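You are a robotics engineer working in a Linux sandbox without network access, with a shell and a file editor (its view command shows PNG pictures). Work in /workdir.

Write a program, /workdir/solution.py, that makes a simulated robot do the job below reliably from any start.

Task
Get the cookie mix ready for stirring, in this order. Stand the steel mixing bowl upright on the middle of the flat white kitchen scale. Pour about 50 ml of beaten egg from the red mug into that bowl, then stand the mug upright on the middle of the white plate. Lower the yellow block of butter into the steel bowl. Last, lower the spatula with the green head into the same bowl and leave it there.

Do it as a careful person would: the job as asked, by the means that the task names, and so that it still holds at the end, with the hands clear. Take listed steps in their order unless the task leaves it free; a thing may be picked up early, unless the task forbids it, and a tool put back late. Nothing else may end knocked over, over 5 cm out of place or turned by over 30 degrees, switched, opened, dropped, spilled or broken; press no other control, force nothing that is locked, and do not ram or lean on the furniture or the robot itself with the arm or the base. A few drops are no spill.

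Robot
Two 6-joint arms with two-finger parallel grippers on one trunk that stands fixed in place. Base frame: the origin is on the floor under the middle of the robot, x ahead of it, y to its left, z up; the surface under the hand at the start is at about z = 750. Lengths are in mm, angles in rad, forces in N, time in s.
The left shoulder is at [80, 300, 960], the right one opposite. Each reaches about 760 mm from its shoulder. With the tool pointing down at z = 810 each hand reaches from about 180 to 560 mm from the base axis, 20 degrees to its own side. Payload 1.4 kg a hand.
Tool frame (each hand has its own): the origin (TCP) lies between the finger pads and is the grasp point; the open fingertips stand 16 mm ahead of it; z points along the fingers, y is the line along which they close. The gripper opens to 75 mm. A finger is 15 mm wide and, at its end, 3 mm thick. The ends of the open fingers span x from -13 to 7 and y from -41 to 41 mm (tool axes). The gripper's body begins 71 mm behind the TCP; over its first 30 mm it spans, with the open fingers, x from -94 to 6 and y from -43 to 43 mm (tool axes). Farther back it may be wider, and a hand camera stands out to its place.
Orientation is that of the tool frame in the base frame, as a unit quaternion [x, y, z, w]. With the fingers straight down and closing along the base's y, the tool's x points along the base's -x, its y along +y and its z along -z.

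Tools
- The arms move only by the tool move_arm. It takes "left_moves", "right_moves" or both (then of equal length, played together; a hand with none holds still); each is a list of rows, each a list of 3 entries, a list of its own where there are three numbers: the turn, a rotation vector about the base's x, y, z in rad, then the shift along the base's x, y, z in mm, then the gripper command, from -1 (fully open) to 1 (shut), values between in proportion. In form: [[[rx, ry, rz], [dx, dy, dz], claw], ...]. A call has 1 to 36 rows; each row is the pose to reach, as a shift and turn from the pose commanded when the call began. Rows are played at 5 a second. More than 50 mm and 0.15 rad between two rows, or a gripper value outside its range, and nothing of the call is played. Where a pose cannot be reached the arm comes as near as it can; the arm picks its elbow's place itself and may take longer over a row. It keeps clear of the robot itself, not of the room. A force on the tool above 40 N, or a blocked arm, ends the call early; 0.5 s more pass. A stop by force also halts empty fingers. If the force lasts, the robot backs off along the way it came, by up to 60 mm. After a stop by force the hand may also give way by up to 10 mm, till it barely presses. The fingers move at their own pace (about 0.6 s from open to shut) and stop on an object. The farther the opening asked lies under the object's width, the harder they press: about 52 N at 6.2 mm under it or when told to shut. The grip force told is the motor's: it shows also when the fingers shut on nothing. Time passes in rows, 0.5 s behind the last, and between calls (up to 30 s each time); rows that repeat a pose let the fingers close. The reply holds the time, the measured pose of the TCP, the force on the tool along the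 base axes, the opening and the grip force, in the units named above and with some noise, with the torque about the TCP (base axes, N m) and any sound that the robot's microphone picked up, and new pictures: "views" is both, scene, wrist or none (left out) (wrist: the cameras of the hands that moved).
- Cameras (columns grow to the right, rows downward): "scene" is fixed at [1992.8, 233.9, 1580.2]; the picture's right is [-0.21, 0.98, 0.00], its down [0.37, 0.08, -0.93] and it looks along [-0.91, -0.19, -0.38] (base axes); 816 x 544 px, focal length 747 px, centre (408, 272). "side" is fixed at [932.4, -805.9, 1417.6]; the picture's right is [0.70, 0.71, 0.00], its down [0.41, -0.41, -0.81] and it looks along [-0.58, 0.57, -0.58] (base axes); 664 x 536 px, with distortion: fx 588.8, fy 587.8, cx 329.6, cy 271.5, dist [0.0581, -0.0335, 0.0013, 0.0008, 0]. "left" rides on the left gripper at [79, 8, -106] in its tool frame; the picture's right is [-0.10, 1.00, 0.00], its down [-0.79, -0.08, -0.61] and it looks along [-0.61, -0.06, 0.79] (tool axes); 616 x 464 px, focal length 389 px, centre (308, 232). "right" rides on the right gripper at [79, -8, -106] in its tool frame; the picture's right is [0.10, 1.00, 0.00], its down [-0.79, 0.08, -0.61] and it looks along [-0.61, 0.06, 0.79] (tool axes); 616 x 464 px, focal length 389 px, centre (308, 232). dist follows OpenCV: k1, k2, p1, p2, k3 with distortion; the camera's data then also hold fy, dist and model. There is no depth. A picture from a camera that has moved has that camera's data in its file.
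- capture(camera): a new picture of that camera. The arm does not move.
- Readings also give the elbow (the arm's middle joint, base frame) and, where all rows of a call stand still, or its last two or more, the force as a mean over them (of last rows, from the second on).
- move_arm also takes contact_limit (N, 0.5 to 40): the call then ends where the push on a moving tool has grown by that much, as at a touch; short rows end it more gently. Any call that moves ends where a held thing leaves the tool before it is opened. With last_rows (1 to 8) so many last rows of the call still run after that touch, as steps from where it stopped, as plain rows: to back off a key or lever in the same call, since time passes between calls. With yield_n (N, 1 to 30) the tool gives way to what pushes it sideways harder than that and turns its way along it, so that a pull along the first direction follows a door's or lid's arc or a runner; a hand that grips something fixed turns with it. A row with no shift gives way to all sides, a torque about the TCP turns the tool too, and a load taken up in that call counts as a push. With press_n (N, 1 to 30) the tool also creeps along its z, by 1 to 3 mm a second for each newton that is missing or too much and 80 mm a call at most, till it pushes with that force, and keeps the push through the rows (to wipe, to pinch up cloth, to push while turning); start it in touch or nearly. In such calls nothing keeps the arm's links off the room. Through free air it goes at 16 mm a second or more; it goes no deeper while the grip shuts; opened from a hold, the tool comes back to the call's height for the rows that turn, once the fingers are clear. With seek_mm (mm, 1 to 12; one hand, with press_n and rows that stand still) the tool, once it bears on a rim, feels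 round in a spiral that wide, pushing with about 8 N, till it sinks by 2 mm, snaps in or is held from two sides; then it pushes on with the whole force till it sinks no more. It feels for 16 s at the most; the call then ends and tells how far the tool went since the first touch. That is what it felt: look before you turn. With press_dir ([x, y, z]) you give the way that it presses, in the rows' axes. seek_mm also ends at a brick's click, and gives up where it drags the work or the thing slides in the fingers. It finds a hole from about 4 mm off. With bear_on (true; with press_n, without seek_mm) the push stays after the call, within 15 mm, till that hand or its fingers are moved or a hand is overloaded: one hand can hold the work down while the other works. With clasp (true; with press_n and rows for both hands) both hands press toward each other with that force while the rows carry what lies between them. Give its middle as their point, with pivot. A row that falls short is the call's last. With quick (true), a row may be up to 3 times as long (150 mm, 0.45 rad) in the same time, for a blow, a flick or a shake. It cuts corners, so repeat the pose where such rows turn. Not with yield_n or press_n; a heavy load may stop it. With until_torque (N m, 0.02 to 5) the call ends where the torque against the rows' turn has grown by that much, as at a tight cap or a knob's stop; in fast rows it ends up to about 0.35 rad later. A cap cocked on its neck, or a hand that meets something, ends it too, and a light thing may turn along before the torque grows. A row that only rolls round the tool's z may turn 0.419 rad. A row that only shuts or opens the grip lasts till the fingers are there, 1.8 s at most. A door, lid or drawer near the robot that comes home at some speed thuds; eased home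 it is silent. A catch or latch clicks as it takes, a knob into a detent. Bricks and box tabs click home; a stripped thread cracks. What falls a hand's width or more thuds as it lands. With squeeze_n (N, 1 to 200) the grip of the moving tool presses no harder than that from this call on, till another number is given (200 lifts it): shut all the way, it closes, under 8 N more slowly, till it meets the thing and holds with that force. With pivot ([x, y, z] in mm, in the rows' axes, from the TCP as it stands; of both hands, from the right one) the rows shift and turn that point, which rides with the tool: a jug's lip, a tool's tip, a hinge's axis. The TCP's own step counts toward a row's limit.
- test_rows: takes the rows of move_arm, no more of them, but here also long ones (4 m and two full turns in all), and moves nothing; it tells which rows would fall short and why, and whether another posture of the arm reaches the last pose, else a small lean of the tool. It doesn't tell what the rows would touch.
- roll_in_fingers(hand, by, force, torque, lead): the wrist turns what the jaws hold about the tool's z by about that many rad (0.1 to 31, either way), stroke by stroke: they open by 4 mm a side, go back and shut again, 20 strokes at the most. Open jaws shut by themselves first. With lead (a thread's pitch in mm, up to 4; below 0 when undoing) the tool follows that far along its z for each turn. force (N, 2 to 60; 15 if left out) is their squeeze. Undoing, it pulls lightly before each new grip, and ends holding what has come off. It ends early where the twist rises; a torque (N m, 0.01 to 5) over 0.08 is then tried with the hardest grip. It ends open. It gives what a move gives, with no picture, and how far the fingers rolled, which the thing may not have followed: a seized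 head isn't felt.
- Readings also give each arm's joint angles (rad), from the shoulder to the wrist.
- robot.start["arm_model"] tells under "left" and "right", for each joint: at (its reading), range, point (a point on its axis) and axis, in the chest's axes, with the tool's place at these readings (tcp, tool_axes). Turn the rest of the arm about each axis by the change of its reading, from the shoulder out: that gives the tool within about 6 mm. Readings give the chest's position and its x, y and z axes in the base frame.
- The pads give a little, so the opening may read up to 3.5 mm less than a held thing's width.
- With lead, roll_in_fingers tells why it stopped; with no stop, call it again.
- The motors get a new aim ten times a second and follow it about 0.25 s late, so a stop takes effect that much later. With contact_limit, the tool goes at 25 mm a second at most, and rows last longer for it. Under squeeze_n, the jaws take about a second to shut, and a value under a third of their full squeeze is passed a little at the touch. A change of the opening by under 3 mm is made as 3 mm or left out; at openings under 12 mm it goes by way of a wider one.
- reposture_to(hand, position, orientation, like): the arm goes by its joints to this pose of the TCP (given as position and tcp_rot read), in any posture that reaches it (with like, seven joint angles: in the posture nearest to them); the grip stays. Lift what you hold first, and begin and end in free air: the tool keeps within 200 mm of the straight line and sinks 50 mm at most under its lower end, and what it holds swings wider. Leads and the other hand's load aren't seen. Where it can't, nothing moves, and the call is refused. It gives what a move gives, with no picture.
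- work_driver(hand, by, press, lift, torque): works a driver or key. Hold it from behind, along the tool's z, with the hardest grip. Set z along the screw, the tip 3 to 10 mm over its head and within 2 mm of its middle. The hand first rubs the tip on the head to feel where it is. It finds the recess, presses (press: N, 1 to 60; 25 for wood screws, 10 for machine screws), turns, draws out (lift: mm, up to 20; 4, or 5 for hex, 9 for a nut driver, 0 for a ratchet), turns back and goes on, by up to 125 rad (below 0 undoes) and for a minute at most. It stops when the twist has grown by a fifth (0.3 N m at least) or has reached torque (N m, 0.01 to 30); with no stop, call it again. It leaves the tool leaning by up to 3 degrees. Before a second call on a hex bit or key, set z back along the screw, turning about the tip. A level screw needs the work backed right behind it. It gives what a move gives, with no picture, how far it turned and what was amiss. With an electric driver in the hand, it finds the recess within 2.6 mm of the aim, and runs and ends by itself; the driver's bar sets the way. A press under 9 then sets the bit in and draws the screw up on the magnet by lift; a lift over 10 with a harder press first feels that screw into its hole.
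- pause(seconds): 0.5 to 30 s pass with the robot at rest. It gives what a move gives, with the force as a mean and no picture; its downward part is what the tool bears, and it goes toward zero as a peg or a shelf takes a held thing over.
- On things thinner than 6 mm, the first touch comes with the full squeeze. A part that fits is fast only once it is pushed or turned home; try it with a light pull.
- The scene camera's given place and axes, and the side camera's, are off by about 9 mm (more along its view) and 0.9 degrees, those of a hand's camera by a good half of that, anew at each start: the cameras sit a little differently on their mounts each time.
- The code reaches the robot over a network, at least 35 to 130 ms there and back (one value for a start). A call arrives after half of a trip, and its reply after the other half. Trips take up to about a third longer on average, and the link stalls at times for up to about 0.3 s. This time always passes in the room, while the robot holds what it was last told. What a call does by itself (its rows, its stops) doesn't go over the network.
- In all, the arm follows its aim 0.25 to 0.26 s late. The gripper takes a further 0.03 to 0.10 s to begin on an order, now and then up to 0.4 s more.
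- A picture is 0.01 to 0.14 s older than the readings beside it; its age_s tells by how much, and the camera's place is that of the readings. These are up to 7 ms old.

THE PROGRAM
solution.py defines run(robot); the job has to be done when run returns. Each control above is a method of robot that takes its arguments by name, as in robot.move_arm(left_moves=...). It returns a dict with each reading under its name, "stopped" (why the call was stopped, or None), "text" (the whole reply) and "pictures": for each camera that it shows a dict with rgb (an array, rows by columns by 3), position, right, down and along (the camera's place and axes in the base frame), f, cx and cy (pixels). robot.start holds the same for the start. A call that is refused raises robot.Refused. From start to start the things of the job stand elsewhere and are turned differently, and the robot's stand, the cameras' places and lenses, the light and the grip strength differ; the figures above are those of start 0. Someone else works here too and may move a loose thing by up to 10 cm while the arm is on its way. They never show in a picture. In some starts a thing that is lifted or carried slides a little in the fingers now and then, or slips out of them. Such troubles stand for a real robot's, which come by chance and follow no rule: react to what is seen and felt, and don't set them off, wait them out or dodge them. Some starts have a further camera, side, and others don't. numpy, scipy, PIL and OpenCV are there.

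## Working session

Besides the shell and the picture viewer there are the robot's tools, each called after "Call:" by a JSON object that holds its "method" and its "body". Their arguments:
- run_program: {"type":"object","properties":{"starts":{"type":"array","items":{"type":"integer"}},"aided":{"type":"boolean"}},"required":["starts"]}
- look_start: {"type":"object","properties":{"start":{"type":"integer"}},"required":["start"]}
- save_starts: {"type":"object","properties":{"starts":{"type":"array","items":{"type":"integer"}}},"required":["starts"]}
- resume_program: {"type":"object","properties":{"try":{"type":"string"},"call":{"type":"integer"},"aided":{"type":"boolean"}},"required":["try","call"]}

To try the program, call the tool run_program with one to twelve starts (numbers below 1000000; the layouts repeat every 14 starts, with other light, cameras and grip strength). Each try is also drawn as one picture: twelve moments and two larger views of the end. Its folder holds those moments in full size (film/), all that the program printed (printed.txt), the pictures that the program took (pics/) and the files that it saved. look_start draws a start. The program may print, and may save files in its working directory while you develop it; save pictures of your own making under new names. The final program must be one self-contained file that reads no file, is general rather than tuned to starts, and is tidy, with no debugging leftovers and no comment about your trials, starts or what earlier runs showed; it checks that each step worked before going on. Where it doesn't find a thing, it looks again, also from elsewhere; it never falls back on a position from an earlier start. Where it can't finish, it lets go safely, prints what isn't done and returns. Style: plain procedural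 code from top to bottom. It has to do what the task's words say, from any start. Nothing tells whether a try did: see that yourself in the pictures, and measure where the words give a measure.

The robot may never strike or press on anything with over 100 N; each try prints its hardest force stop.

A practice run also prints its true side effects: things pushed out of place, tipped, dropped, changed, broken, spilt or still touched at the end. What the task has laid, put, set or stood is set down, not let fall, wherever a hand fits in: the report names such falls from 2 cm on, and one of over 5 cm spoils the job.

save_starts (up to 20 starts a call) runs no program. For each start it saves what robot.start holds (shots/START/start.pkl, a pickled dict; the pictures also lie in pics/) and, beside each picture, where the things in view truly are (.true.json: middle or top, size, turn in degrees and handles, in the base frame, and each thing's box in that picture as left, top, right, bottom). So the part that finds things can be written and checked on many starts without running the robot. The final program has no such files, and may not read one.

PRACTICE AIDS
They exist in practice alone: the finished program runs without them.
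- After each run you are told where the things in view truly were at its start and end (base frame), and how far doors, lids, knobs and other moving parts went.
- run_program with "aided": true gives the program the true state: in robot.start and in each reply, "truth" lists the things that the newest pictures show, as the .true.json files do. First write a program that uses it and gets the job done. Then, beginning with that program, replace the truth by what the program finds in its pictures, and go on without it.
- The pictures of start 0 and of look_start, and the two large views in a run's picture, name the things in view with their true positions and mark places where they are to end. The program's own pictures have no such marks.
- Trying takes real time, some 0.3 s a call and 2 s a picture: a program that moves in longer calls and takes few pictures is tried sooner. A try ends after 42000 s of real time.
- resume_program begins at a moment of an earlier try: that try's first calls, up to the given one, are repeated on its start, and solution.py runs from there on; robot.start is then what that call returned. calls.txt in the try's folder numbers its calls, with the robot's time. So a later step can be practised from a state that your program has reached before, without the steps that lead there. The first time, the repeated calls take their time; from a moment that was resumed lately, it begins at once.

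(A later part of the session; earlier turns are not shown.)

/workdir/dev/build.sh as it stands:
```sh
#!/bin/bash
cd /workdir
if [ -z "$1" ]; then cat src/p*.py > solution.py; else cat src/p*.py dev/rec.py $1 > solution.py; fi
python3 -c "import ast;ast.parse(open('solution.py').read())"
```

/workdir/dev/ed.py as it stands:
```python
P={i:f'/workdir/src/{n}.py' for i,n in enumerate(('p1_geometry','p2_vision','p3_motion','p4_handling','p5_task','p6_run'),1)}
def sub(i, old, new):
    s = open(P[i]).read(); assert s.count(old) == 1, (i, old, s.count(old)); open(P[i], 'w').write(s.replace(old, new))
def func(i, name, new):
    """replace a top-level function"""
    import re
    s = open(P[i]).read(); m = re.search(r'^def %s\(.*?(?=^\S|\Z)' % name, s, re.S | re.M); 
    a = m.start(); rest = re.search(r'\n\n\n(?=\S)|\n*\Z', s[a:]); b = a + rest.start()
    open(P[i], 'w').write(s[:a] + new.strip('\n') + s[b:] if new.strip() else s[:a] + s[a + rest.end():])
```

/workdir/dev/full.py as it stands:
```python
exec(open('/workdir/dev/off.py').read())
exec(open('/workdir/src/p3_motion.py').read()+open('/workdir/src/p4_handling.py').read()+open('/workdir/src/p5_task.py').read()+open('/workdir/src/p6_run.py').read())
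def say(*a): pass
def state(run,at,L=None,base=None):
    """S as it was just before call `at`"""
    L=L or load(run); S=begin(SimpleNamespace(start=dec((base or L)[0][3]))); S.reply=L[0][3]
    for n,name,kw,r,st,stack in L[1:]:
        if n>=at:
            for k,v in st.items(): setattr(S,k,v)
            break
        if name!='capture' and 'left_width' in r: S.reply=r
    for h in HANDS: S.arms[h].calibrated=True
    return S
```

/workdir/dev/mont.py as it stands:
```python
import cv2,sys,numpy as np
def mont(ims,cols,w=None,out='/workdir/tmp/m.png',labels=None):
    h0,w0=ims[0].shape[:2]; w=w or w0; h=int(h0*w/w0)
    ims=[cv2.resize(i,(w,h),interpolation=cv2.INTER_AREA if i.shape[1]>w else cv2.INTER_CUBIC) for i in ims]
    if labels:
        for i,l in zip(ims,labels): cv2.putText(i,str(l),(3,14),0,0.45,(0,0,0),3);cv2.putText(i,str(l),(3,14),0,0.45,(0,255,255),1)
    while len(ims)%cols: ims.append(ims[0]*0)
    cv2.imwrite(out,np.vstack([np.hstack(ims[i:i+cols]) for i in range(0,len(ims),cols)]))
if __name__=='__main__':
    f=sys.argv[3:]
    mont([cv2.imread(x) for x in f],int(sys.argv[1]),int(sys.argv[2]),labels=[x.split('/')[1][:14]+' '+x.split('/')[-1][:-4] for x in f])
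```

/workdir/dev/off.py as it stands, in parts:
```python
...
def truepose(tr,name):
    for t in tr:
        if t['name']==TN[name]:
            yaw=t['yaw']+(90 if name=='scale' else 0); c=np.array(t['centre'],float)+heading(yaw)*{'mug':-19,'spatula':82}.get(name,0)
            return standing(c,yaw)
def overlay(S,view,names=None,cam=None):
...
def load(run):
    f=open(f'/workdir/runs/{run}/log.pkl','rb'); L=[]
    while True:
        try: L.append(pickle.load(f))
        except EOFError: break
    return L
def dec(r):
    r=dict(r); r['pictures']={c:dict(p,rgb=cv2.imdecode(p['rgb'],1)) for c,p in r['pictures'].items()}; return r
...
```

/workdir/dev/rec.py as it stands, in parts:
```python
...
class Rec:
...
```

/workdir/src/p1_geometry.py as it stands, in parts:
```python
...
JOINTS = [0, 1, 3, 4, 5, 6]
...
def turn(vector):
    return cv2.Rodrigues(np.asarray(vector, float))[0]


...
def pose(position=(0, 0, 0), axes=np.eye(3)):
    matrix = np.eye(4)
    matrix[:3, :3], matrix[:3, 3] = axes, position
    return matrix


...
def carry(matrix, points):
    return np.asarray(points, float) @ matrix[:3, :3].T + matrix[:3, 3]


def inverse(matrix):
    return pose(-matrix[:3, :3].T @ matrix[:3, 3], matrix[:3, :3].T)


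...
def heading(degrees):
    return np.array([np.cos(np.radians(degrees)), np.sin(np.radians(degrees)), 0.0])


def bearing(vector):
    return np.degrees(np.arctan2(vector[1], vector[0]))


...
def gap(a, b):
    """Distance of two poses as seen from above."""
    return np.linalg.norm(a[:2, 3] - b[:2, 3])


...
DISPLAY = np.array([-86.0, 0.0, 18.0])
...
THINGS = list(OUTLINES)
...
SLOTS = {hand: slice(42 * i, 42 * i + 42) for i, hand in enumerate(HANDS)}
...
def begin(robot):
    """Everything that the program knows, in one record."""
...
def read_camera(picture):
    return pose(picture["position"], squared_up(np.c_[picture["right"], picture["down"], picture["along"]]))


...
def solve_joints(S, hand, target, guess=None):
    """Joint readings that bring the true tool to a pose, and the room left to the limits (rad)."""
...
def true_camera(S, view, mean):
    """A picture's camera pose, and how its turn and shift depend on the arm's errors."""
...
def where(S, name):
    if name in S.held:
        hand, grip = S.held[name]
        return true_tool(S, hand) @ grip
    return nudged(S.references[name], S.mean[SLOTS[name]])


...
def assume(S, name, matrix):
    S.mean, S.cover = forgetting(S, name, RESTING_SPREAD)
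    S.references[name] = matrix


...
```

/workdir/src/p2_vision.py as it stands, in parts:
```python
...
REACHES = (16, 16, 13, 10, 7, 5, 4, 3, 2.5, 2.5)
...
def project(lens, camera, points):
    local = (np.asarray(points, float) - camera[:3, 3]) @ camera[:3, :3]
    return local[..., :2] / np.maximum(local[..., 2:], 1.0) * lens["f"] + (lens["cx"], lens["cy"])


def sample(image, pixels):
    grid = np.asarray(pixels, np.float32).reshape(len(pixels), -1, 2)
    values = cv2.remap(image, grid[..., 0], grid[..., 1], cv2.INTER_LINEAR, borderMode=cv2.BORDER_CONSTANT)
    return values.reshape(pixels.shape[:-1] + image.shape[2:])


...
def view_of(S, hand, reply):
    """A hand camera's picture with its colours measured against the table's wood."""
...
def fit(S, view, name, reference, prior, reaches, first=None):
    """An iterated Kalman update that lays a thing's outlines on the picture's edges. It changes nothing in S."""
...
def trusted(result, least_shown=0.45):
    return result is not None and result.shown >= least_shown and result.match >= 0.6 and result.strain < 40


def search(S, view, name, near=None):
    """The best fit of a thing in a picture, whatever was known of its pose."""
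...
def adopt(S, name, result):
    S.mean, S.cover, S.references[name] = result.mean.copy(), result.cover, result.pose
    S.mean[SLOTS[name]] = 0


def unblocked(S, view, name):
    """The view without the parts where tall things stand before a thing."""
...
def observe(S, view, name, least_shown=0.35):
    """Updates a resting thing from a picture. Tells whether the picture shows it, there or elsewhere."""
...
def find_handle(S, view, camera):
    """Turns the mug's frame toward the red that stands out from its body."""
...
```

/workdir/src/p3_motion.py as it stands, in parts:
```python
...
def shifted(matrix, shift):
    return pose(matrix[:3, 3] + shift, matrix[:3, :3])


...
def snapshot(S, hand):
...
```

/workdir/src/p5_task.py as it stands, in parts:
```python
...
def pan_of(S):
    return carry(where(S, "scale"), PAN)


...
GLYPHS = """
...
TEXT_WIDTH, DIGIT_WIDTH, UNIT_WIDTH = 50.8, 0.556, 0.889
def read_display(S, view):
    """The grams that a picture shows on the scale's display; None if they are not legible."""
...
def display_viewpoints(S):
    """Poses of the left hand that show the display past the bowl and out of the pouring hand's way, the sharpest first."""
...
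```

View /workdir/tmp/m.png

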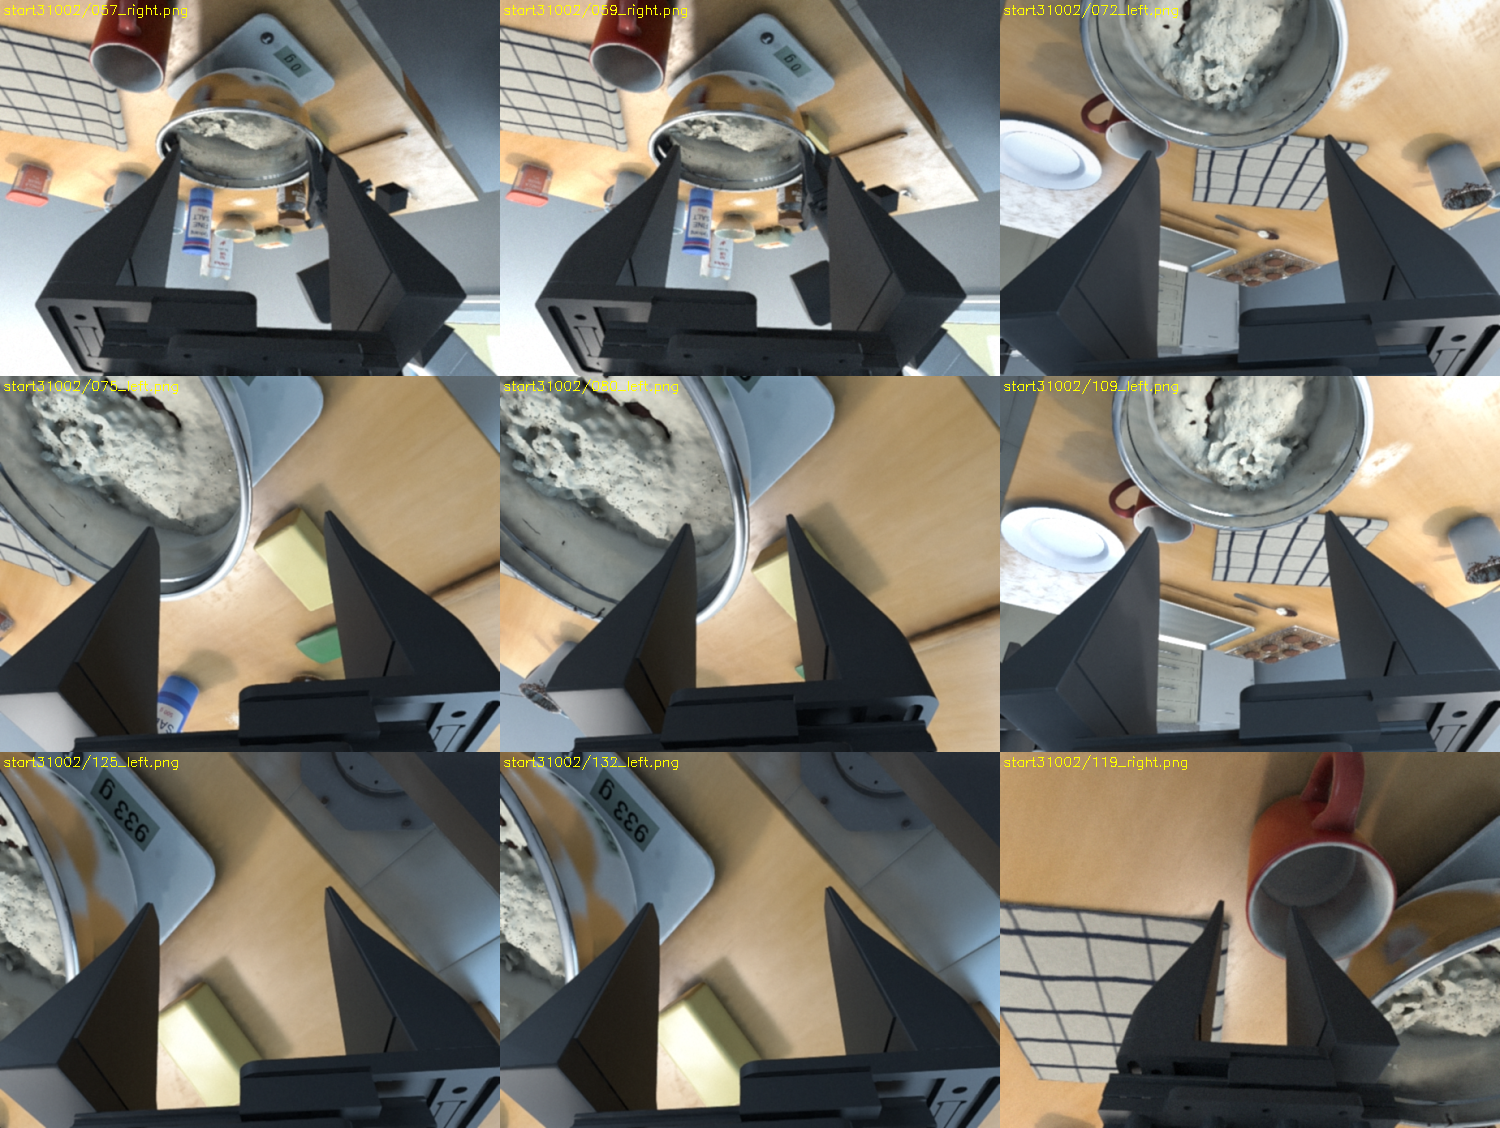

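```bash
cd /workdir; cat tmp/body.py; cat > tmp/body_d.py <<'E'
_run = run
def run(robot):
    _run(Rec(robot)); print('t', DEVS.reply['time_s'])
E
dev/build.sh tmp/body_d.py
```

```text
_run = run
def run(robot):
    _run(Rec(robot)); print('t', DEVS.reply['time_s'])
```

Call:
{"method": "run_program", "body": {"starts": [31002], "aided": true}}

```text
start 31002: the program ran to its end; ended at 344 s after 252 calls; force stops 0; side effects: none; picture: runs/034_start31002/film.png
truly, at the start (base frame, mm): steel mixing bowl middle [570.0, 150.0, 801.0], turned -90.0 degrees; kitchen scale pan top [398.0, 0.0, 768.0], turned -90.0 degrees; mug middle [377.0, -185.0, 797.0], turned -150.0 degrees; side plate middle [323.0, -427.0, 761.0], turned -21.0 degrees; butter middle [391.0, 177.0, 768.0], turned -98.0 degrees; silicone spatula middle [380.0, 300.0, 756.0], turned 0.0 degrees; lid middle [570.0, 370.0, 853.0], turned -80.0 degrees; choc spread jar middle [570.0, 370.0, 805.0], turned -80.0 degrees; kitchen scale tare button middle [294.0, -55.0, 769.0], slid to -0.0 (shut 0.0, open 2.0); kitchen scale middle [380.0, 0.0, 759.0], turned -90.0 degrees; checked tea towel middle [679.0, -207.0, 752.0], its own corners [[620.0, -395.0, 751.0], [619.0, -394.0, 753.0], [874.0, -235.0, 753.0], [875.0, -236.0, 751.0]], 51% lying open; teaspoon middle [350.0, 650.0, 757.0], turned -90.0 degrees; wooden spoon middle [680.0, -475.0, 758.0], turned 2.0 degrees; salt drum middle [814.0, 255.0, 840.0], turned -65.0 degrees
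truly, at the end (base frame, mm): steel mixing bowl middle [397.0, -2.0, 819.0], turned -106.0 degrees; kitchen scale pan top [398.0, 0.0, 768.0], turned -90.0 degrees; mug middle [310.0, -416.0, 802.0], turned 146.0 degrees; side plate middle [323.0, -427.0, 761.0], turned -21.0 degrees; butter middle [434.0, 16.0, 819.0], turned -45.0 degrees; silicone spatula middle [327.0, 23.0, 859.0], turned -51.0 degrees; lid middle [570.0, 370.0, 853.0], turned -80.0 degrees; teaspoon middle [350.0, 650.0, 757.0], turned -90.0 degrees; choc spread jar middle [570.0, 370.0, 805.0], turned -80.0 degrees; kitchen scale tare button middle [294.0, -55.0, 769.0], slid to -0.0 (shut 0.0, open 2.0)
truly, parts that move: kitchen scale tare button slides from 0 (shut) to 2 (open) mm: -0 at the start, -0 to -0 on the way, -0 at the end; dial turns from 0 (shut) to 355 (open) degrees: 0 at the start, 0 to 0 on the way, 0 at the end
All steps are done, with 52 g of egg in the bowl.
t 343.8
```

```bash
cd /workdir; ls runs/033_start31002; cat runs/033_start31002/pics/125_left.json; echo; cat dev/off.py; grep -n "" runs/034_start31002/out.txt | sed -n '/CHECKPOINT survey/,/CHECKPOINT bowl/p' | cut -c1-140 | grep -v "travel\|settle"
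```

```text
calls.txt
film
film.png
pics
printed.txt
solution.py
{"position": [168.7, 128.0, 976.7], "right": [-0.589, 0.6875, -0.4248], "down": [0.6126, 0.7226, 0.3201], "along": [0.527, -0.0718, -0.8468], "f": 388.6, "cx": 308.0, "cy": 232.0, "age_s": 0.017}
import sys,os,pickle,time,glob; sys.path.insert(0,'/workdir/dev')
def say(*a): pass
from mont import mont
exec(open('/workdir/src/p1_geometry.py').read()+open('/workdir/src/p2_vision.py').read())
np.set_printoptions(precision=2,suppress=True,linewidth=180)
TN={'scale':'kitchen scale','plate':'side plate','bowl':'steel mixing bowl','mug':'mug','butter':'butter','spatula':'silicone spatula'}
def truepose(tr,name):
    for t in tr:
        if t['name']==TN[name]:
            yaw=t['yaw']+(90 if name=='scale' else 0); c=np.array(t['centre'],float)+heading(yaw)*{'mug':-19,'spatula':82}.get(name,0)
            return standing(c,yaw)
def overlay(S,view,names=None,cam=None):
    im=view.lens['rgb'][...,::-1].copy(); im[view.free==0]//=2
    cam=true_camera(S,view,S.mean)[0] if cam is None else cam
    for n in names or S.references:
        for pts,ch in OUTLINES[n]:
            for u in silhouette(view.lens,cam,where(S,n),pts)[1]:
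                if abs(u).max()<2000: cv2.circle(im,(int(u[0]*16),int(u[1]*16)),16,(255,0,255),-1,cv2.LINE_AA,4)
        if n=='mug':
            for u in project(view.lens,cam,carry(where(S,n),MUG_HANDLE)):
                if abs(u).max()<2000: cv2.circle(im,(int(u[0]),int(u[1])),2,(0,255,0),-1)
    return im
def load(run):
    f=open(f'/workdir/runs/{run}/log.pkl','rb'); L=[]
    while True:
        try: L.append(pickle.load(f))
        except EOFError: break
    return L
def dec(r):
    r=dict(r); r['pictures']={c:dict(p,rgb=cv2.imdecode(p['rgb'],1)) for c,p in r['pictures'].items()}; return r
def replay(run,names=None):
    """runs the filter over a run's pictures; returns S, views, truth"""
    if run.startswith('004'):
        L=pickle.load(open(f'/workdir/runs/{run}/log.pkl','rb')); r0=L[0][1]; seq=[(r,r) for t,r in L[1:]]
    else:
        L=load(run); r0=dec(L[0][3]); seq=[]; last=r0
        for n,name,kw,r,st,stack in L[1:]:
            if name=='move_arm': last=r
            elif name=='capture': seq.append((last,dec(r)))
    S=begin(SimpleNamespace(start=r0)); V=[]
    for last,r in seq:
        S.reply=last
        for h in r['pictures']:
            if h not in HANDS: continue
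            arm=S.arms[h]
            if not arm.calibrated:
                arm.stills.append(r['pictures'][h]['rgb'])
                if len(arm.stills)==3: fit_mount(S,h)
            v=view_of(S,h,r); v.seen=[x for x in names or THINGS if observe(S,v,x)]; V.append(v)
    return S,V,r0['truth']
24:CHECKPOINT survey 22
28:   unmoved 0.8
29:  #28 put/take/move l 6 t 49.0 [450.2, 180.6, 889.6] F [-2.6, 1.4, 1.5] w 42.0 0.0 
31:   unmoved 1.2
32:  #31 take/close_in/move l 9 t 52.9 [463.0, 177.3, 842.7] F [-1.9, 1.1, 1.0] w 42.0 0.1 
33:  #32 put/take/set_claw l 2 t 54.2 [467.4, 173.6, 845.1] F [0.0, -0.7, 1.9] w 9.5 57.9 
35:  #35 carry_bowl/lift/move l 12 t 60.8 [462.1, 171.4, 866.3] F [1.4, -0.2, -13.5] w 9.5 58.2 
36:   held bowl True [-2.1 -0.9 -4.3] [-8.9 13.3  7.6]
37:  #37 carry_bowl/hover/move l 8 t 63.3 [475.9, 162.5, 893.8] F [6.2, -0.4, -9.6] w 9.5 57.8 
38:   held bowl True [-0.3  0.9  1.3] [-1.   1.9 -0.7]
39:  #39 carry_bowl/hover/move l 3 t 64.7 [472.0, 155.5, 889.8] F [5.9, -0.3, -9.5] w 9.5 58.1 
40:   held bowl True [0.5 0.6 1.5] [-1.  -1.4  0.3]
41:   TRUE bowl [578.0, 147.0, 841.0] yaw -81.0 tilt 0 [789.0, 892.0]
43:  #44 put/carry_bowl/move l 18 t 71.9 [302.3, 45.6, 891.3] F [4.8, -2.4, -9.7] w 9.5 58.6 
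44:   held bowl True [-0.4  0.8  0.6] [-0.8  4.8 -3.9]
45:  #46 carry_bowl/hover/move l 3 t 73.3 [304.5, 43.2, 891.5] F [1.7, -0.1, -7.5] w 9.5 58.1 
46:   held bowl True [0.1 0.4 0.7] [ 0.3 -0.7 -1. ]
47:  #48 carry_bowl/hover/move l 3 t 74.8 [303.8, 44.0, 885.3] F [-0.4, 1.0, -6.6] w 9.5 58.0 
48:   held bowl True [0.2 0.4 1. ] [ 0.8 -0.4  0.2]
49:   TRUE bowl [396.0, -2.0, 839.0] yaw -107.0 tilt 1 [787.0, 891.0]
50:  #51 carry_bowl/set_down/move l 2 t 76.1 [306.6, 41.7, 881.7] F [1.5, 1.0, -5.1] w 9.5 57.9 
51:  #52 carry_bowl/set_down/move l 7 t 78.1 [304.6, 43.5, 864.8] F [0.2, 0.7, -5.7] w 9.5 58.1 
52:  #53 set_down/release/unload l 10 t 80.7 [301.6, 43.7, 862.4] F [-1.6, 1.6, 1.6] w 9.4 58.1 
53:  #54 set_down/release/set_claw l 2 t 81.8 [302.6, 42.9, 863.1] F [-1.4, 2.0, 1.1] w 42.4 0.0 
54:  #55 release/withdraw/move l 7 t 83.8 [279.2, 62.0, 925.0] F [-1.0, 0.5, -2.7] w 42.4 0.1 
58:   TRUE bowl [397.0, -2.0, 819.0] yaw -106.0 tilt 0 [768.0, 869.0]
59:CHECKPOINT bowl 60
```

```bash
cd /workdir; cat > dev/picreplay.py <<'E'
exec(open('/workdir/dev/full.py').read())
import json
def picview(S,run,f,width=75.0,cal=True):
    n,h=f.split('_'); d=json.load(open(f'/workdir/runs/{run}/pics/{f}.json')); d['rgb']=cv2.imread(f'/workdir/runs/{run}/pics/{f}.png')[...,::-1].copy()
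    arm=S.arms[h]; tool=read_camera(d)@inverse(arm.mount)
    Z=SimpleNamespace(arms=S.arms,mean=0*S.mean); j=solve_joints(Z,h,tool)[0]; full=np.zeros(7); full[JOINTS]=j
    S.reply=dict(S.reply); S.reply[h+'_joint angles']=full; S.reply[h+'_width']=width
    S.robot=SimpleNamespace(capture=lambda camera:{'pictures':{h:d}})
    S.cover[SLOTS[h],SLOTS[h]]+=arm.drift
    return snapshot(S,h)
E
cat > tmp/t54.py <<'E'
exec(open('/workdir/dev/picreplay.py').read())
L=load('034_start31002'); S=begin(SimpleNamespace(start=dec(L[0][3]))); run='033_start31002'; ims=[]; lab=[]
def show(f,v,seen):
    p=pan_of(S) if 'scale' in S.references else np.zeros(3); b=where(S,'bowl')[:3,3] if 'bowl' in S.references else p
    print(f,seen,'pan',p.round(1),'yaw',round(bearing(where(S,'scale')[:3,0]),1) if 'scale' in S.references else '','bowl-pan',(b-p).round(1))
    ims.append(overlay(S,v)); lab.append(f)
for f in '003_right 006_right 008_right 011_right 013_right 017_left 020_left 022_left 025_left'.split():
    v=picview(S,run,f); show(f,v,[n for n in THINGS if observe(S,v,n)])
ims.clear(); lab.clear()
for f,names,w in (('031_left',['bowl','scale'],75),('034_left',['bowl'],75),('037_left',['bowl'],42),('043_right',['bowl'],75),('052_right',['scale'],75),('059_right',['scale'],75),
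    ('072_left',['bowl','scale'],75),('075_left',['bowl'],75),('080_left',['bowl'],42),('086_right',['bowl'],75),('089_right',[],75),('093_right',['scale'],75),('098_right',['scale'],75),('109_left',['bowl','scale'],75),('112_right',['mug','plate'],75),('115_right',['mug','plate'],75),('125_left',[],75)):
    if f in('072_left','109_left'): S.supports['bowl']=18; assume(S,'bowl',pose(pan_of(S)))
    v=picview(S,run,f,w); show(f,v,[n for n in names if observe(S,v,n,0.2)])
def say(*a): print(*a)
print(read_display(S,v)); print(len(list(display_viewpoints(S))) if S.held else '')
keep=[i for i,l in enumerate(lab) if l[:3] in('052','059','072','086','093','098','109','112','125')]
mont([ims[i] for i in keep],3,500,labels=[lab[i] for i in keep])
E
python3 tmp/t54.py
```

```text
003_right [] pan [0. 0. 0.] yaw  bowl-pan [0. 0. 0.]
006_right [] pan [0. 0. 0.] yaw  bowl-pan [0. 0. 0.]
008_right ['scale', 'mug', 'butter'] pan [412.8  -0.3 767.9] yaw 2.5 bowl-pan [0. 0. 0.]
011_right [] pan [412.8  -0.3 767.9] yaw 2.5 bowl-pan [0. 0. 0.]
013_right ['plate'] pan [412.8   2.1 767.9] yaw 2.6 bowl-pan [0. 0. 0.]
017_left ['spatula'] pan [412.8   2.1 767.9] yaw 2.6 bowl-pan [0. 0. 0.]
020_left ['butter', 'spatula'] pan [412.8   2.1 767.9] yaw 2.6 bowl-pan [0. 0. 0.]
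022_left ['scale', 'bowl', 'butter', 'spatula'] pan [384.3   0.1 767.9] yaw -0.1 bowl-pan [172.7 147.  -18. ]
025_left ['bowl'] pan [384.9   2.4 767.9] yaw 0.4 bowl-pan [171.9 149.8 -17.9]
031_left ['bowl'] pan [385.1   2.8 767.9] yaw 0.5 bowl-pan [171.6 149.6 -17.9]
034_left ['bowl'] pan [384.7   2.9 767.9] yaw 0.5 bowl-pan [171.3 149.9 -17.9]
037_left ['bowl'] pan [384.7   3.  767.9] yaw 0.5 bowl-pan [171.2 149.9 -17.9]
043_right ['bowl'] pan [384.7   3.  767.9] yaw 0.5 bowl-pan [208.6 159.8 -18. ]
052_right ['scale'] pan [412.6   1.  768. ] yaw 1.1 bowl-pan [180.6 161.8 -18. ]
059_right ['scale'] pan [412.3   0.5 768. ] yaw 1.0 bowl-pan [180.9 162.4 -18. ]
072_left ['bowl'] pan [412.3   0.5 768. ] yaw 1.0 bowl-pan [-30.1  -9.3  -0.1]
075_left ['bowl'] pan [412.3   0.5 768. ] yaw 1.0 bowl-pan [-31.   -8.6  -0.1]
080_left ['bowl'] pan [412.3   0.5 768. ] yaw 1.0 bowl-pan [-31.4  -9.   -0.2]
086_right ['bowl'] pan [400.4  -3.1 768.1] yaw 1.3 bowl-pan [-3.3  5.8 -0.3]
089_right [] pan [400.4  -3.1 768.1] yaw 1.3 bowl-pan [-3.3  5.8 -0.3]
093_right ['scale'] pan [400.6  -3.  768.1] yaw 1.3 bowl-pan [-3.7  5.8 -0.3]
098_right ['scale'] pan [400.5  -3.1 768.1] yaw 1.3 bowl-pan [-3.7  5.9 -0.3]
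109_left ['bowl'] pan [400.6  -3.3 768.1] yaw 1.3 bowl-pan [-6.3  3.5  0. ]
112_right ['plate'] pan [400.2  -3.3 768.1] yaw 1.3 bowl-pan [-6.3  3.7  0. ]
115_right ['mug', 'plate'] pan [400.9  -3.2 768.1] yaw 1.4 bowl-pan [-6.1  3.9  0. ]
125_left [] pan [400.9  -3.2 768.1] yaw 1.4 bowl-pan [-6.1  3.9  0. ]
   display 666 0.36 -8.5 0.0
None
```

View /workdir/tmp/m.png

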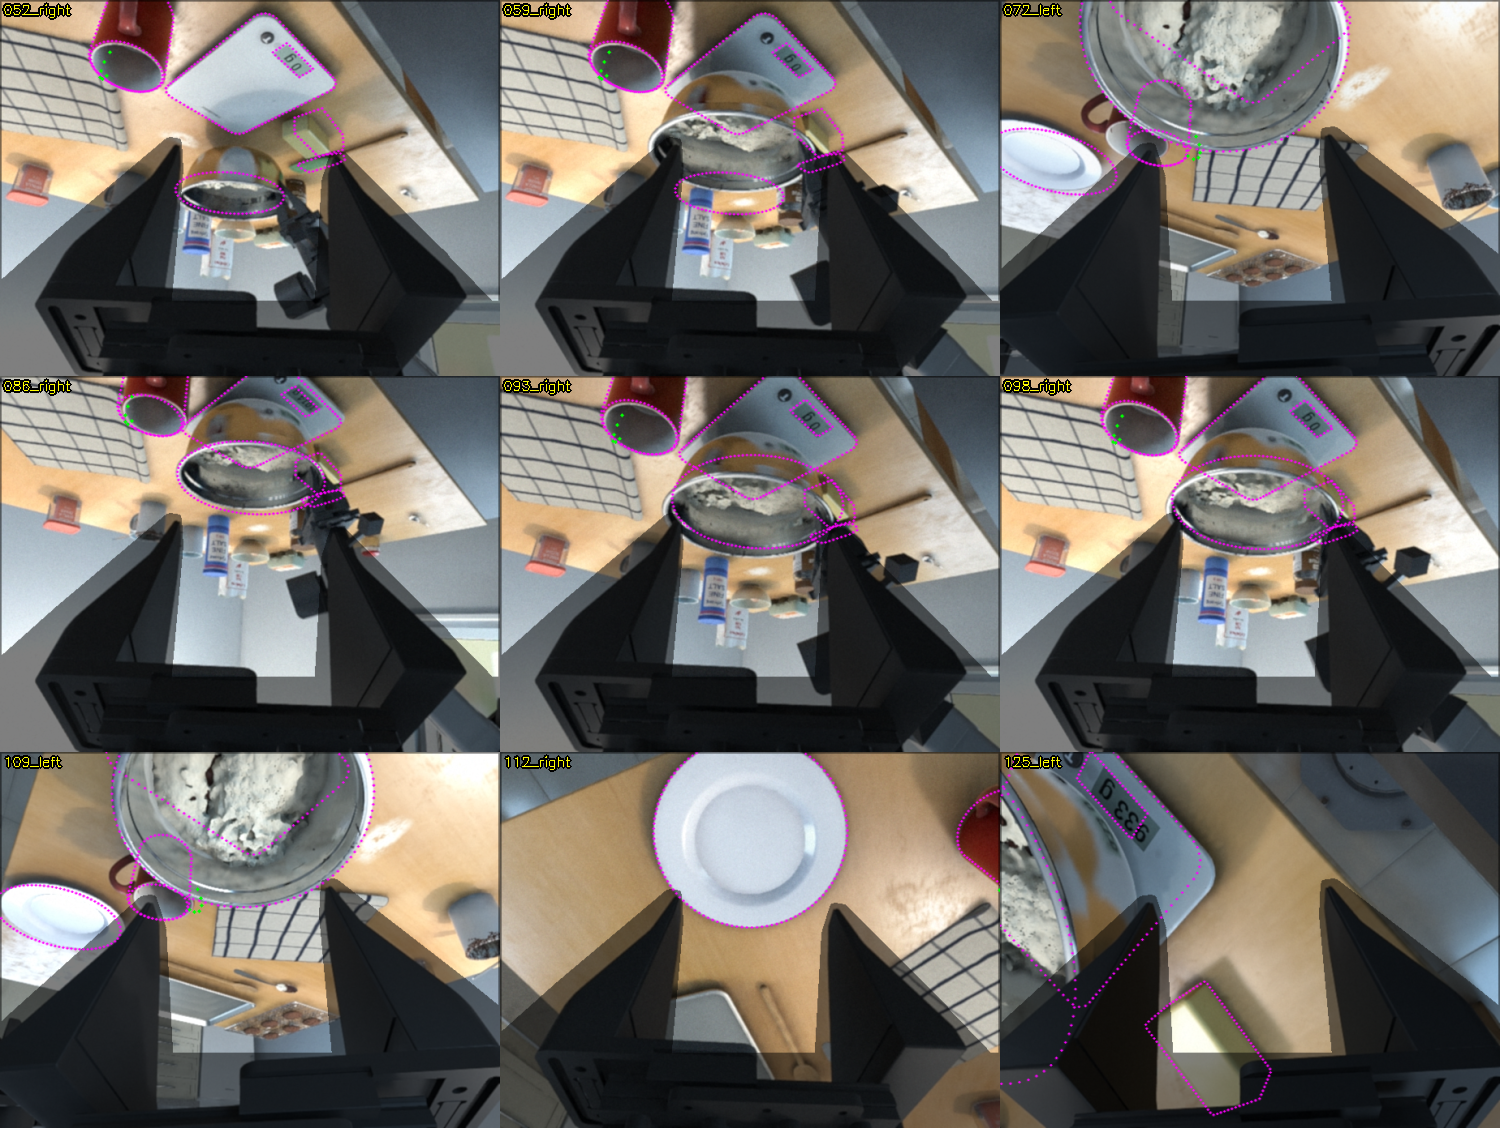

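```bash
cd /workdir; cat > tmp/t55.py <<'E'
# survey + tie replay over logged runs: spread of the things' errors
exec(open('/workdir/dev/full.py').read())
out=[]
for d in sorted(glob.glob('runs/01[56]_*')+glob.glob('runs/026_*')+glob.glob('runs/03[124]_*')):
    run=d.split('/')[1]
    try: L=load(run)
    except Exception: continue
    r0=dec(L[0][3]); S=begin(SimpleNamespace(start=r0)); tr={}; resets=0
    for n,name,kw,r,st,stack in L[1:]:
        if name!='capture':
            if 'left_width' in r: S.reply=r
            continue
        if 'survey' not in stack: break
        h=kw['camera']; rr=dec(r); S.robot=SimpleNamespace(capture=lambda camera:rr); S.cover[SLOTS[h],SLOTS[h]]+=S.arms[h].drift
        v=snapshot(S,h)
        for x in THINGS:
            if observe(S,v,x) and truepose(r['truth'],x) is not None: tr[x]=truepose(r['truth'],x)
    A=np.array([where(S,x)[:2,3] for x in tr]); B=np.array([tr[x][:2,3] for x in tr]); a,b=A-A.mean(0),B-B.mean(0)
    th=np.arctan2((a[:,0]*b[:,1]-a[:,1]*b[:,0]).sum(),(a*b).sum()); a=a@turn([0,0,th])[:2,:2].T
    out.append(f"{run.split('start')[1]}:{np.linalg.norm(a-b,axis=1).max():.0f}"+('' if len(tr)==6 else f'({len(tr)})'))
print(*out)
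E
time python3 tmp/t55.py
cat > tmp/e63.py <<'E'
exec(open('dev/ed.py').read())
func(2,'observe','''
def follow(S, view, name, least_shown, reaches, first=None):
    """The fit of a thing that is taken not to have moved; None if the picture does not bear that out."""
    result = fit(S, view, name, S.references[name], (S.mean, S.cover), reaches, first)
    return result if trusted(result, least_shown) and result.strain < 22 else None


def observe(S, view, name, least_shown=0.35):
    """Updates a resting thing from a picture. Tells whether the picture shows it, there or elsewhere."""
    view = unblocked(S, view, name)
    last = where(S, name) if name in S.references else None
    result = None if last is None else follow(S, view, name, least_shown, REACHES[1:])
    if result is None:
        found = search(S, view, name, last)
        if found is None:
            return False
        if last is not None and gap(found.pose, last) < 55:  # the arm may be off, rather than the thing
            first = found.mean.copy()
            first[SLOTS[name]] = np.r_[0, 0, 0, found.pose[:3, 3] - S.references[name][:3, 3]]
            result = follow(S, view, name, least_shown, REACHES[2:], first)
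        if result is None:
            result = found
            S.handle_score *= name != "mug"
    adopt(S, name, result)
    if name == "mug":
        find_handle(S, view, result.camera)
    return True
''')
E
python3 tmp/e63.py; python3 tmp/t55.py; python3 tmp/t54.py | cut -c1-110 | tail -21
```

```text
15:9 18:4 2:4 20:6 23:4 25:3(5) 1001:3 1004:12 1006:2 1007:5 1008:4 1011:4 1013:4 1016:3 2003:6 2005:3 2009:9 2011:3 2012:9 2013:3 2006:4 2013:3 2025:4 2017:5 2027:3 2041:4 25:2 31002:6
15:9 18:4 2:4 20:6 23:4 25:3(5) 1001:3 1004:4 1006:2 1007:5 1008:4 1011:4 1013:3 1016:3 2003:4 2005:3 2009:9 2011:3 2012:5 2013:3 2006:3 2013:3 2025:4 2017:5 2027:3 2041:4 25:2 31002:6
025_left ['bowl'] pan [401.1   6.7 767.9] yaw 1.9 bowl-pan [168.9 153.7 -17.8]
031_left ['bowl'] pan [401.    6.8 767.9] yaw 1.9 bowl-pan [168.8 153.4 -17.8]
034_left ['bowl'] pan [400.8   7.  767.9] yaw 1.9 bowl-pan [168.4 153.9 -17.7]
037_left ['bowl'] pan [400.7   7.  767.9] yaw 1.9 bowl-pan [168.3 153.9 -17.7]
043_right ['bowl'] pan [399.8   6.5 768. ] yaw 1.6 bowl-pan [170.5 155.5 -17.9]
052_right ['scale'] pan [399.4   5.1 767.9] yaw 1.5 bowl-pan [172.3 156.5 -17.7]
059_right ['scale'] pan [399.5   4.9 767.9] yaw 1.6 bowl-pan [172.6 156.9 -17.7]
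072_left ['bowl'] pan [399.6   4.8 767.9] yaw 1.6 bowl-pan [ 1.7 -9.1 -0.1]
075_left ['bowl'] pan [399.7   4.7 767.9] yaw 1.6 bowl-pan [ 1.  -8.  -0.1]
080_left ['bowl'] pan [399.7   4.7 767.9] yaw 1.6 bowl-pan [ 0.4 -8.2 -0.2]
086_right ['bowl'] pan [399.4   4.9 768. ] yaw 1.4 bowl-pan [-1.   6.5 -0.1]
089_right [] pan [399.4   4.9 768. ] yaw 1.4 bowl-pan [-1.   6.5 -0.1]
093_right ['scale'] pan [399.4   4.8 768.1] yaw 1.4 bowl-pan [-1.2  6.5 -0.2]
098_right ['scale'] pan [399.3   4.8 768.1] yaw 1.4 bowl-pan [-1.1  6.7 -0.2]
109_left ['bowl'] pan [399.3   4.9 768.1] yaw 1.4 bowl-pan [ -2.6 -10.6   0. ]
112_right ['plate'] pan [399.    4.8 768.1] yaw 1.4 bowl-pan [ -2.4 -10.6   0. ]
115_right ['mug', 'plate'] pan [400.1   5.2 768. ] yaw 1.5 bowl-pan [ -2.2 -10.6   0.1]
125_left [] pan [400.1   5.2 768. ] yaw 1.5 bowl-pan [ -2.2 -10.6   0.1]
   display 933 0.94 1.0 -4.0
933

real	3m38.958s
user	5m10.873s
sys	0m2.508s
```

```bash
cd /workdir; cat > tmp/e64.py <<'E'
exec(open('dev/ed.py').read())
func(5,'read_display','''
def read_digits(ink, across, down):
    """The number that best matches the ink about a middle, after the likeness of its worst digit."""
    sheet = np.float32([[".+#".index(mark) for mark in line] for line in GLYPHS.split()])
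    glyphs = [cv2.GaussianBlur(cv2.resize(glyph, None, fx=2, fy=2), (0, 0), 1.0) for glyph in np.hsplit(sheet, 10)]
    readings = []
    for count in (3, 4):
        em = TEXT_WIDTH / (DIGIT_WIDTH * count + UNIT_WIDTH)
        cells = [ink(across - TEXT_WIDTH / 2 + em * (DIGIT_WIDTH * (k + 0.5) + np.arange(-13.5, 14) / 40),
                     down + em * (np.arange(-17.5, 18) / 40 - 0.1)) for k in range(count)]
        scores = np.array([[cv2.matchTemplate(cell, glyph, cv2.TM_CCOEFF_NORMED).max() for glyph in glyphs] for cell in cells])
        readings.append((scores.max(axis=1).min(), int("".join(map(str, scores.argmax(axis=1))))))
    return max(readings)


def read_display(S, view):
    """The grams that a picture shows on the scale's display; None if they are not legible."""
    camera, scale = true_camera(S, view, S.mean)[0], where(S, "scale")

    def ink(across, down):
        across, down = np.meshgrid(across, down)
        points = carry(scale, DISPLAY - np.dstack([down, across, 0 * down]))
        return sample(view.channels["dark"], project(view.lens, camera, points))

    window, brush = np.pad(np.ones((47, 119), np.float32), 5), np.ones((7, 7))
    inside, outside = window - cv2.erode(window, brush), cv2.dilate(window, brush) - window
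    for reach in (12, 20, 30):
        around = ink(np.arange(-32 - reach, 32.5 + reach, 0.5), np.arange(-14 - reach, 14.5 + reach, 0.5))
        fits = cv2.matchTemplate(around, inside / inside.sum() - outside / outside.sum(), cv2.TM_CCORR)
        likeness, grams = read_digits(ink, *np.array(cv2.minMaxLoc(fits)[3]) / 2 - reach)
        say('   display', grams, round(float(likeness), 2), np.array(cv2.minMaxLoc(fits)[3]) / 2 - reach)
        if likeness > 0.65:
            return grams
    return None
''')
E
python3 tmp/e64.py; cat > tmp/t56.py <<'E'
exec(open('/workdir/dev/full.py').read())
rng=np.random.default_rng(1)
for d in sorted(glob.glob('runs/01[56]_*')+glob.glob('runs/026_*')+glob.glob('runs/03[14]_*')):
    run=d.split('/')[1]
    try: L=load(run)
    except Exception: continue
    fd=[n for n,name,kw,r,st,stack in L if 'face_display' in stack]
    if not fd: continue
    S=state(run,fd[0],L); t0=time.time(); cnt=len(list(islice(display_viewpoints(S),4))); dt=time.time()-t0
    caps=[(n,r) for n,name,kw,r,st,stack in L if name=='capture' and 'weigh' in stack]; res=[]
    for n,r in (caps[0],caps[-1]):
        S=state(run,n,L); v=view_of(S,'left',dec(r)); g=read_display(S,v); ref=S.references['scale']; ok=bad=0
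        for k in range(8):
            S.references['scale']=shifted(ref,20*heading(45*k)); x=read_display(S,v); ok+=x==g; bad+=x not in(g,None)
        res.append(f'{g} {ok}/8'+(f' BAD{bad}' if bad else ''))
    print(run.split('start')[1],'views',cnt,round(dt,1),*res,end=' | ')
E
python3 tmp/t56.py
```

```text
15 views 4 2.2 None 8/8 983 8/8 | 18 views 3 3.1 933 8/8 982 8/8 | 2 views 2 3.0 None 8/8 985 8/8 | 20 views 2 3.5 933 8/8 985 8/8 | 23 views 1 1.9 933 8/8 983 8/8 | 25 views 1 2.1 933 8/8 985 8/8 | 1001 views 4 2.6 None 8/8 983 8/8 | 1004 views 3 3.5 933 8/8 986 8/8 | 1006 views 4 3.1 933 8/8 984 8/8 | 1007 views 3 3.3 933 8/8 984 8/8 | 1008 views 2 2.8 933 8/8 982 8/8 | 1011 views 3 3.2 933 8/8 985 8/8 | 1013 views 3 2.9 933 8/8 983 8/8 | 1016 views 3 3.1 933 8/8 982 8/8 | 2003 views 4 2.2 None 8/8 984 8/8 | 2005 views 3 3.3 933 8/8 984 8/8 | 2009 views 4 2.8 933 3/8 985 8/8 | 2012 views 3 3.6 933 8/8 985 8/8 | 2013 views 1 2.0 933 8/8 983 8/8 | 2006 views 4 3.9 933 8/8 984 8/8 | 2013 views 1 1.9 933 8/8 986 8/8 | 2025 views 1 2.6 933 8/8 985 8/8 | 31002 views 3 3.8 933 8/8 985 8/8 | 
```

```bash
cd /workdir; cat > tmp/t57.py <<'E'
exec(open('/workdir/dev/full.py').read())
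ims=[];lab=[]
for d in sorted(glob.glob('runs/01[56]_*')+glob.glob('runs/026_*')):
    run=d.split('/')[1]
    if run.split('start')[1] not in ('15','2','1001','2003','2009','23'): continue
    L=load(run); caps=[(n,r) for n,name,kw,r,st,stack in L if name=='capture' and 'weigh' in stack]
    n,r=caps[0]; S=state(run,n,L); v=view_of(S,'left',dec(r)); cam=true_camera(S,v,S.mean)[0]
    u=project(v.lens,cam,carry(where(S,'scale'),DISPLAY)).astype(int); im=np.pad(v.lens['rgb'][...,::-1],((200,200),(200,200),(0,0)))
    ims.append(np.ascontiguousarray(im[u[1]+200-75:u[1]+200+75,u[0]+200-100:u[0]+200+100])); lab.append(run[4:]+f' {read_display(S,v)}')
    print(run,(cam[:3,3]-carry(where(S,'scale'),DISPLAY)).round(),u)
mont(ims,3,400,labels=lab)
E
python3 tmp/t57.py
```

```text
015_start15 [-133.   91.  175.] [146  58]
015_start2 [-67. 165. 188.] [131  44]
015_start23 [-79. 162. 205.] [154  64]
016_start1001 [-125.   85.  165.] [146  60]
026_start2003 [-132.   87.  186.] [164  56]
026_start2009 [-126.   96.  178.] [145  39]
```

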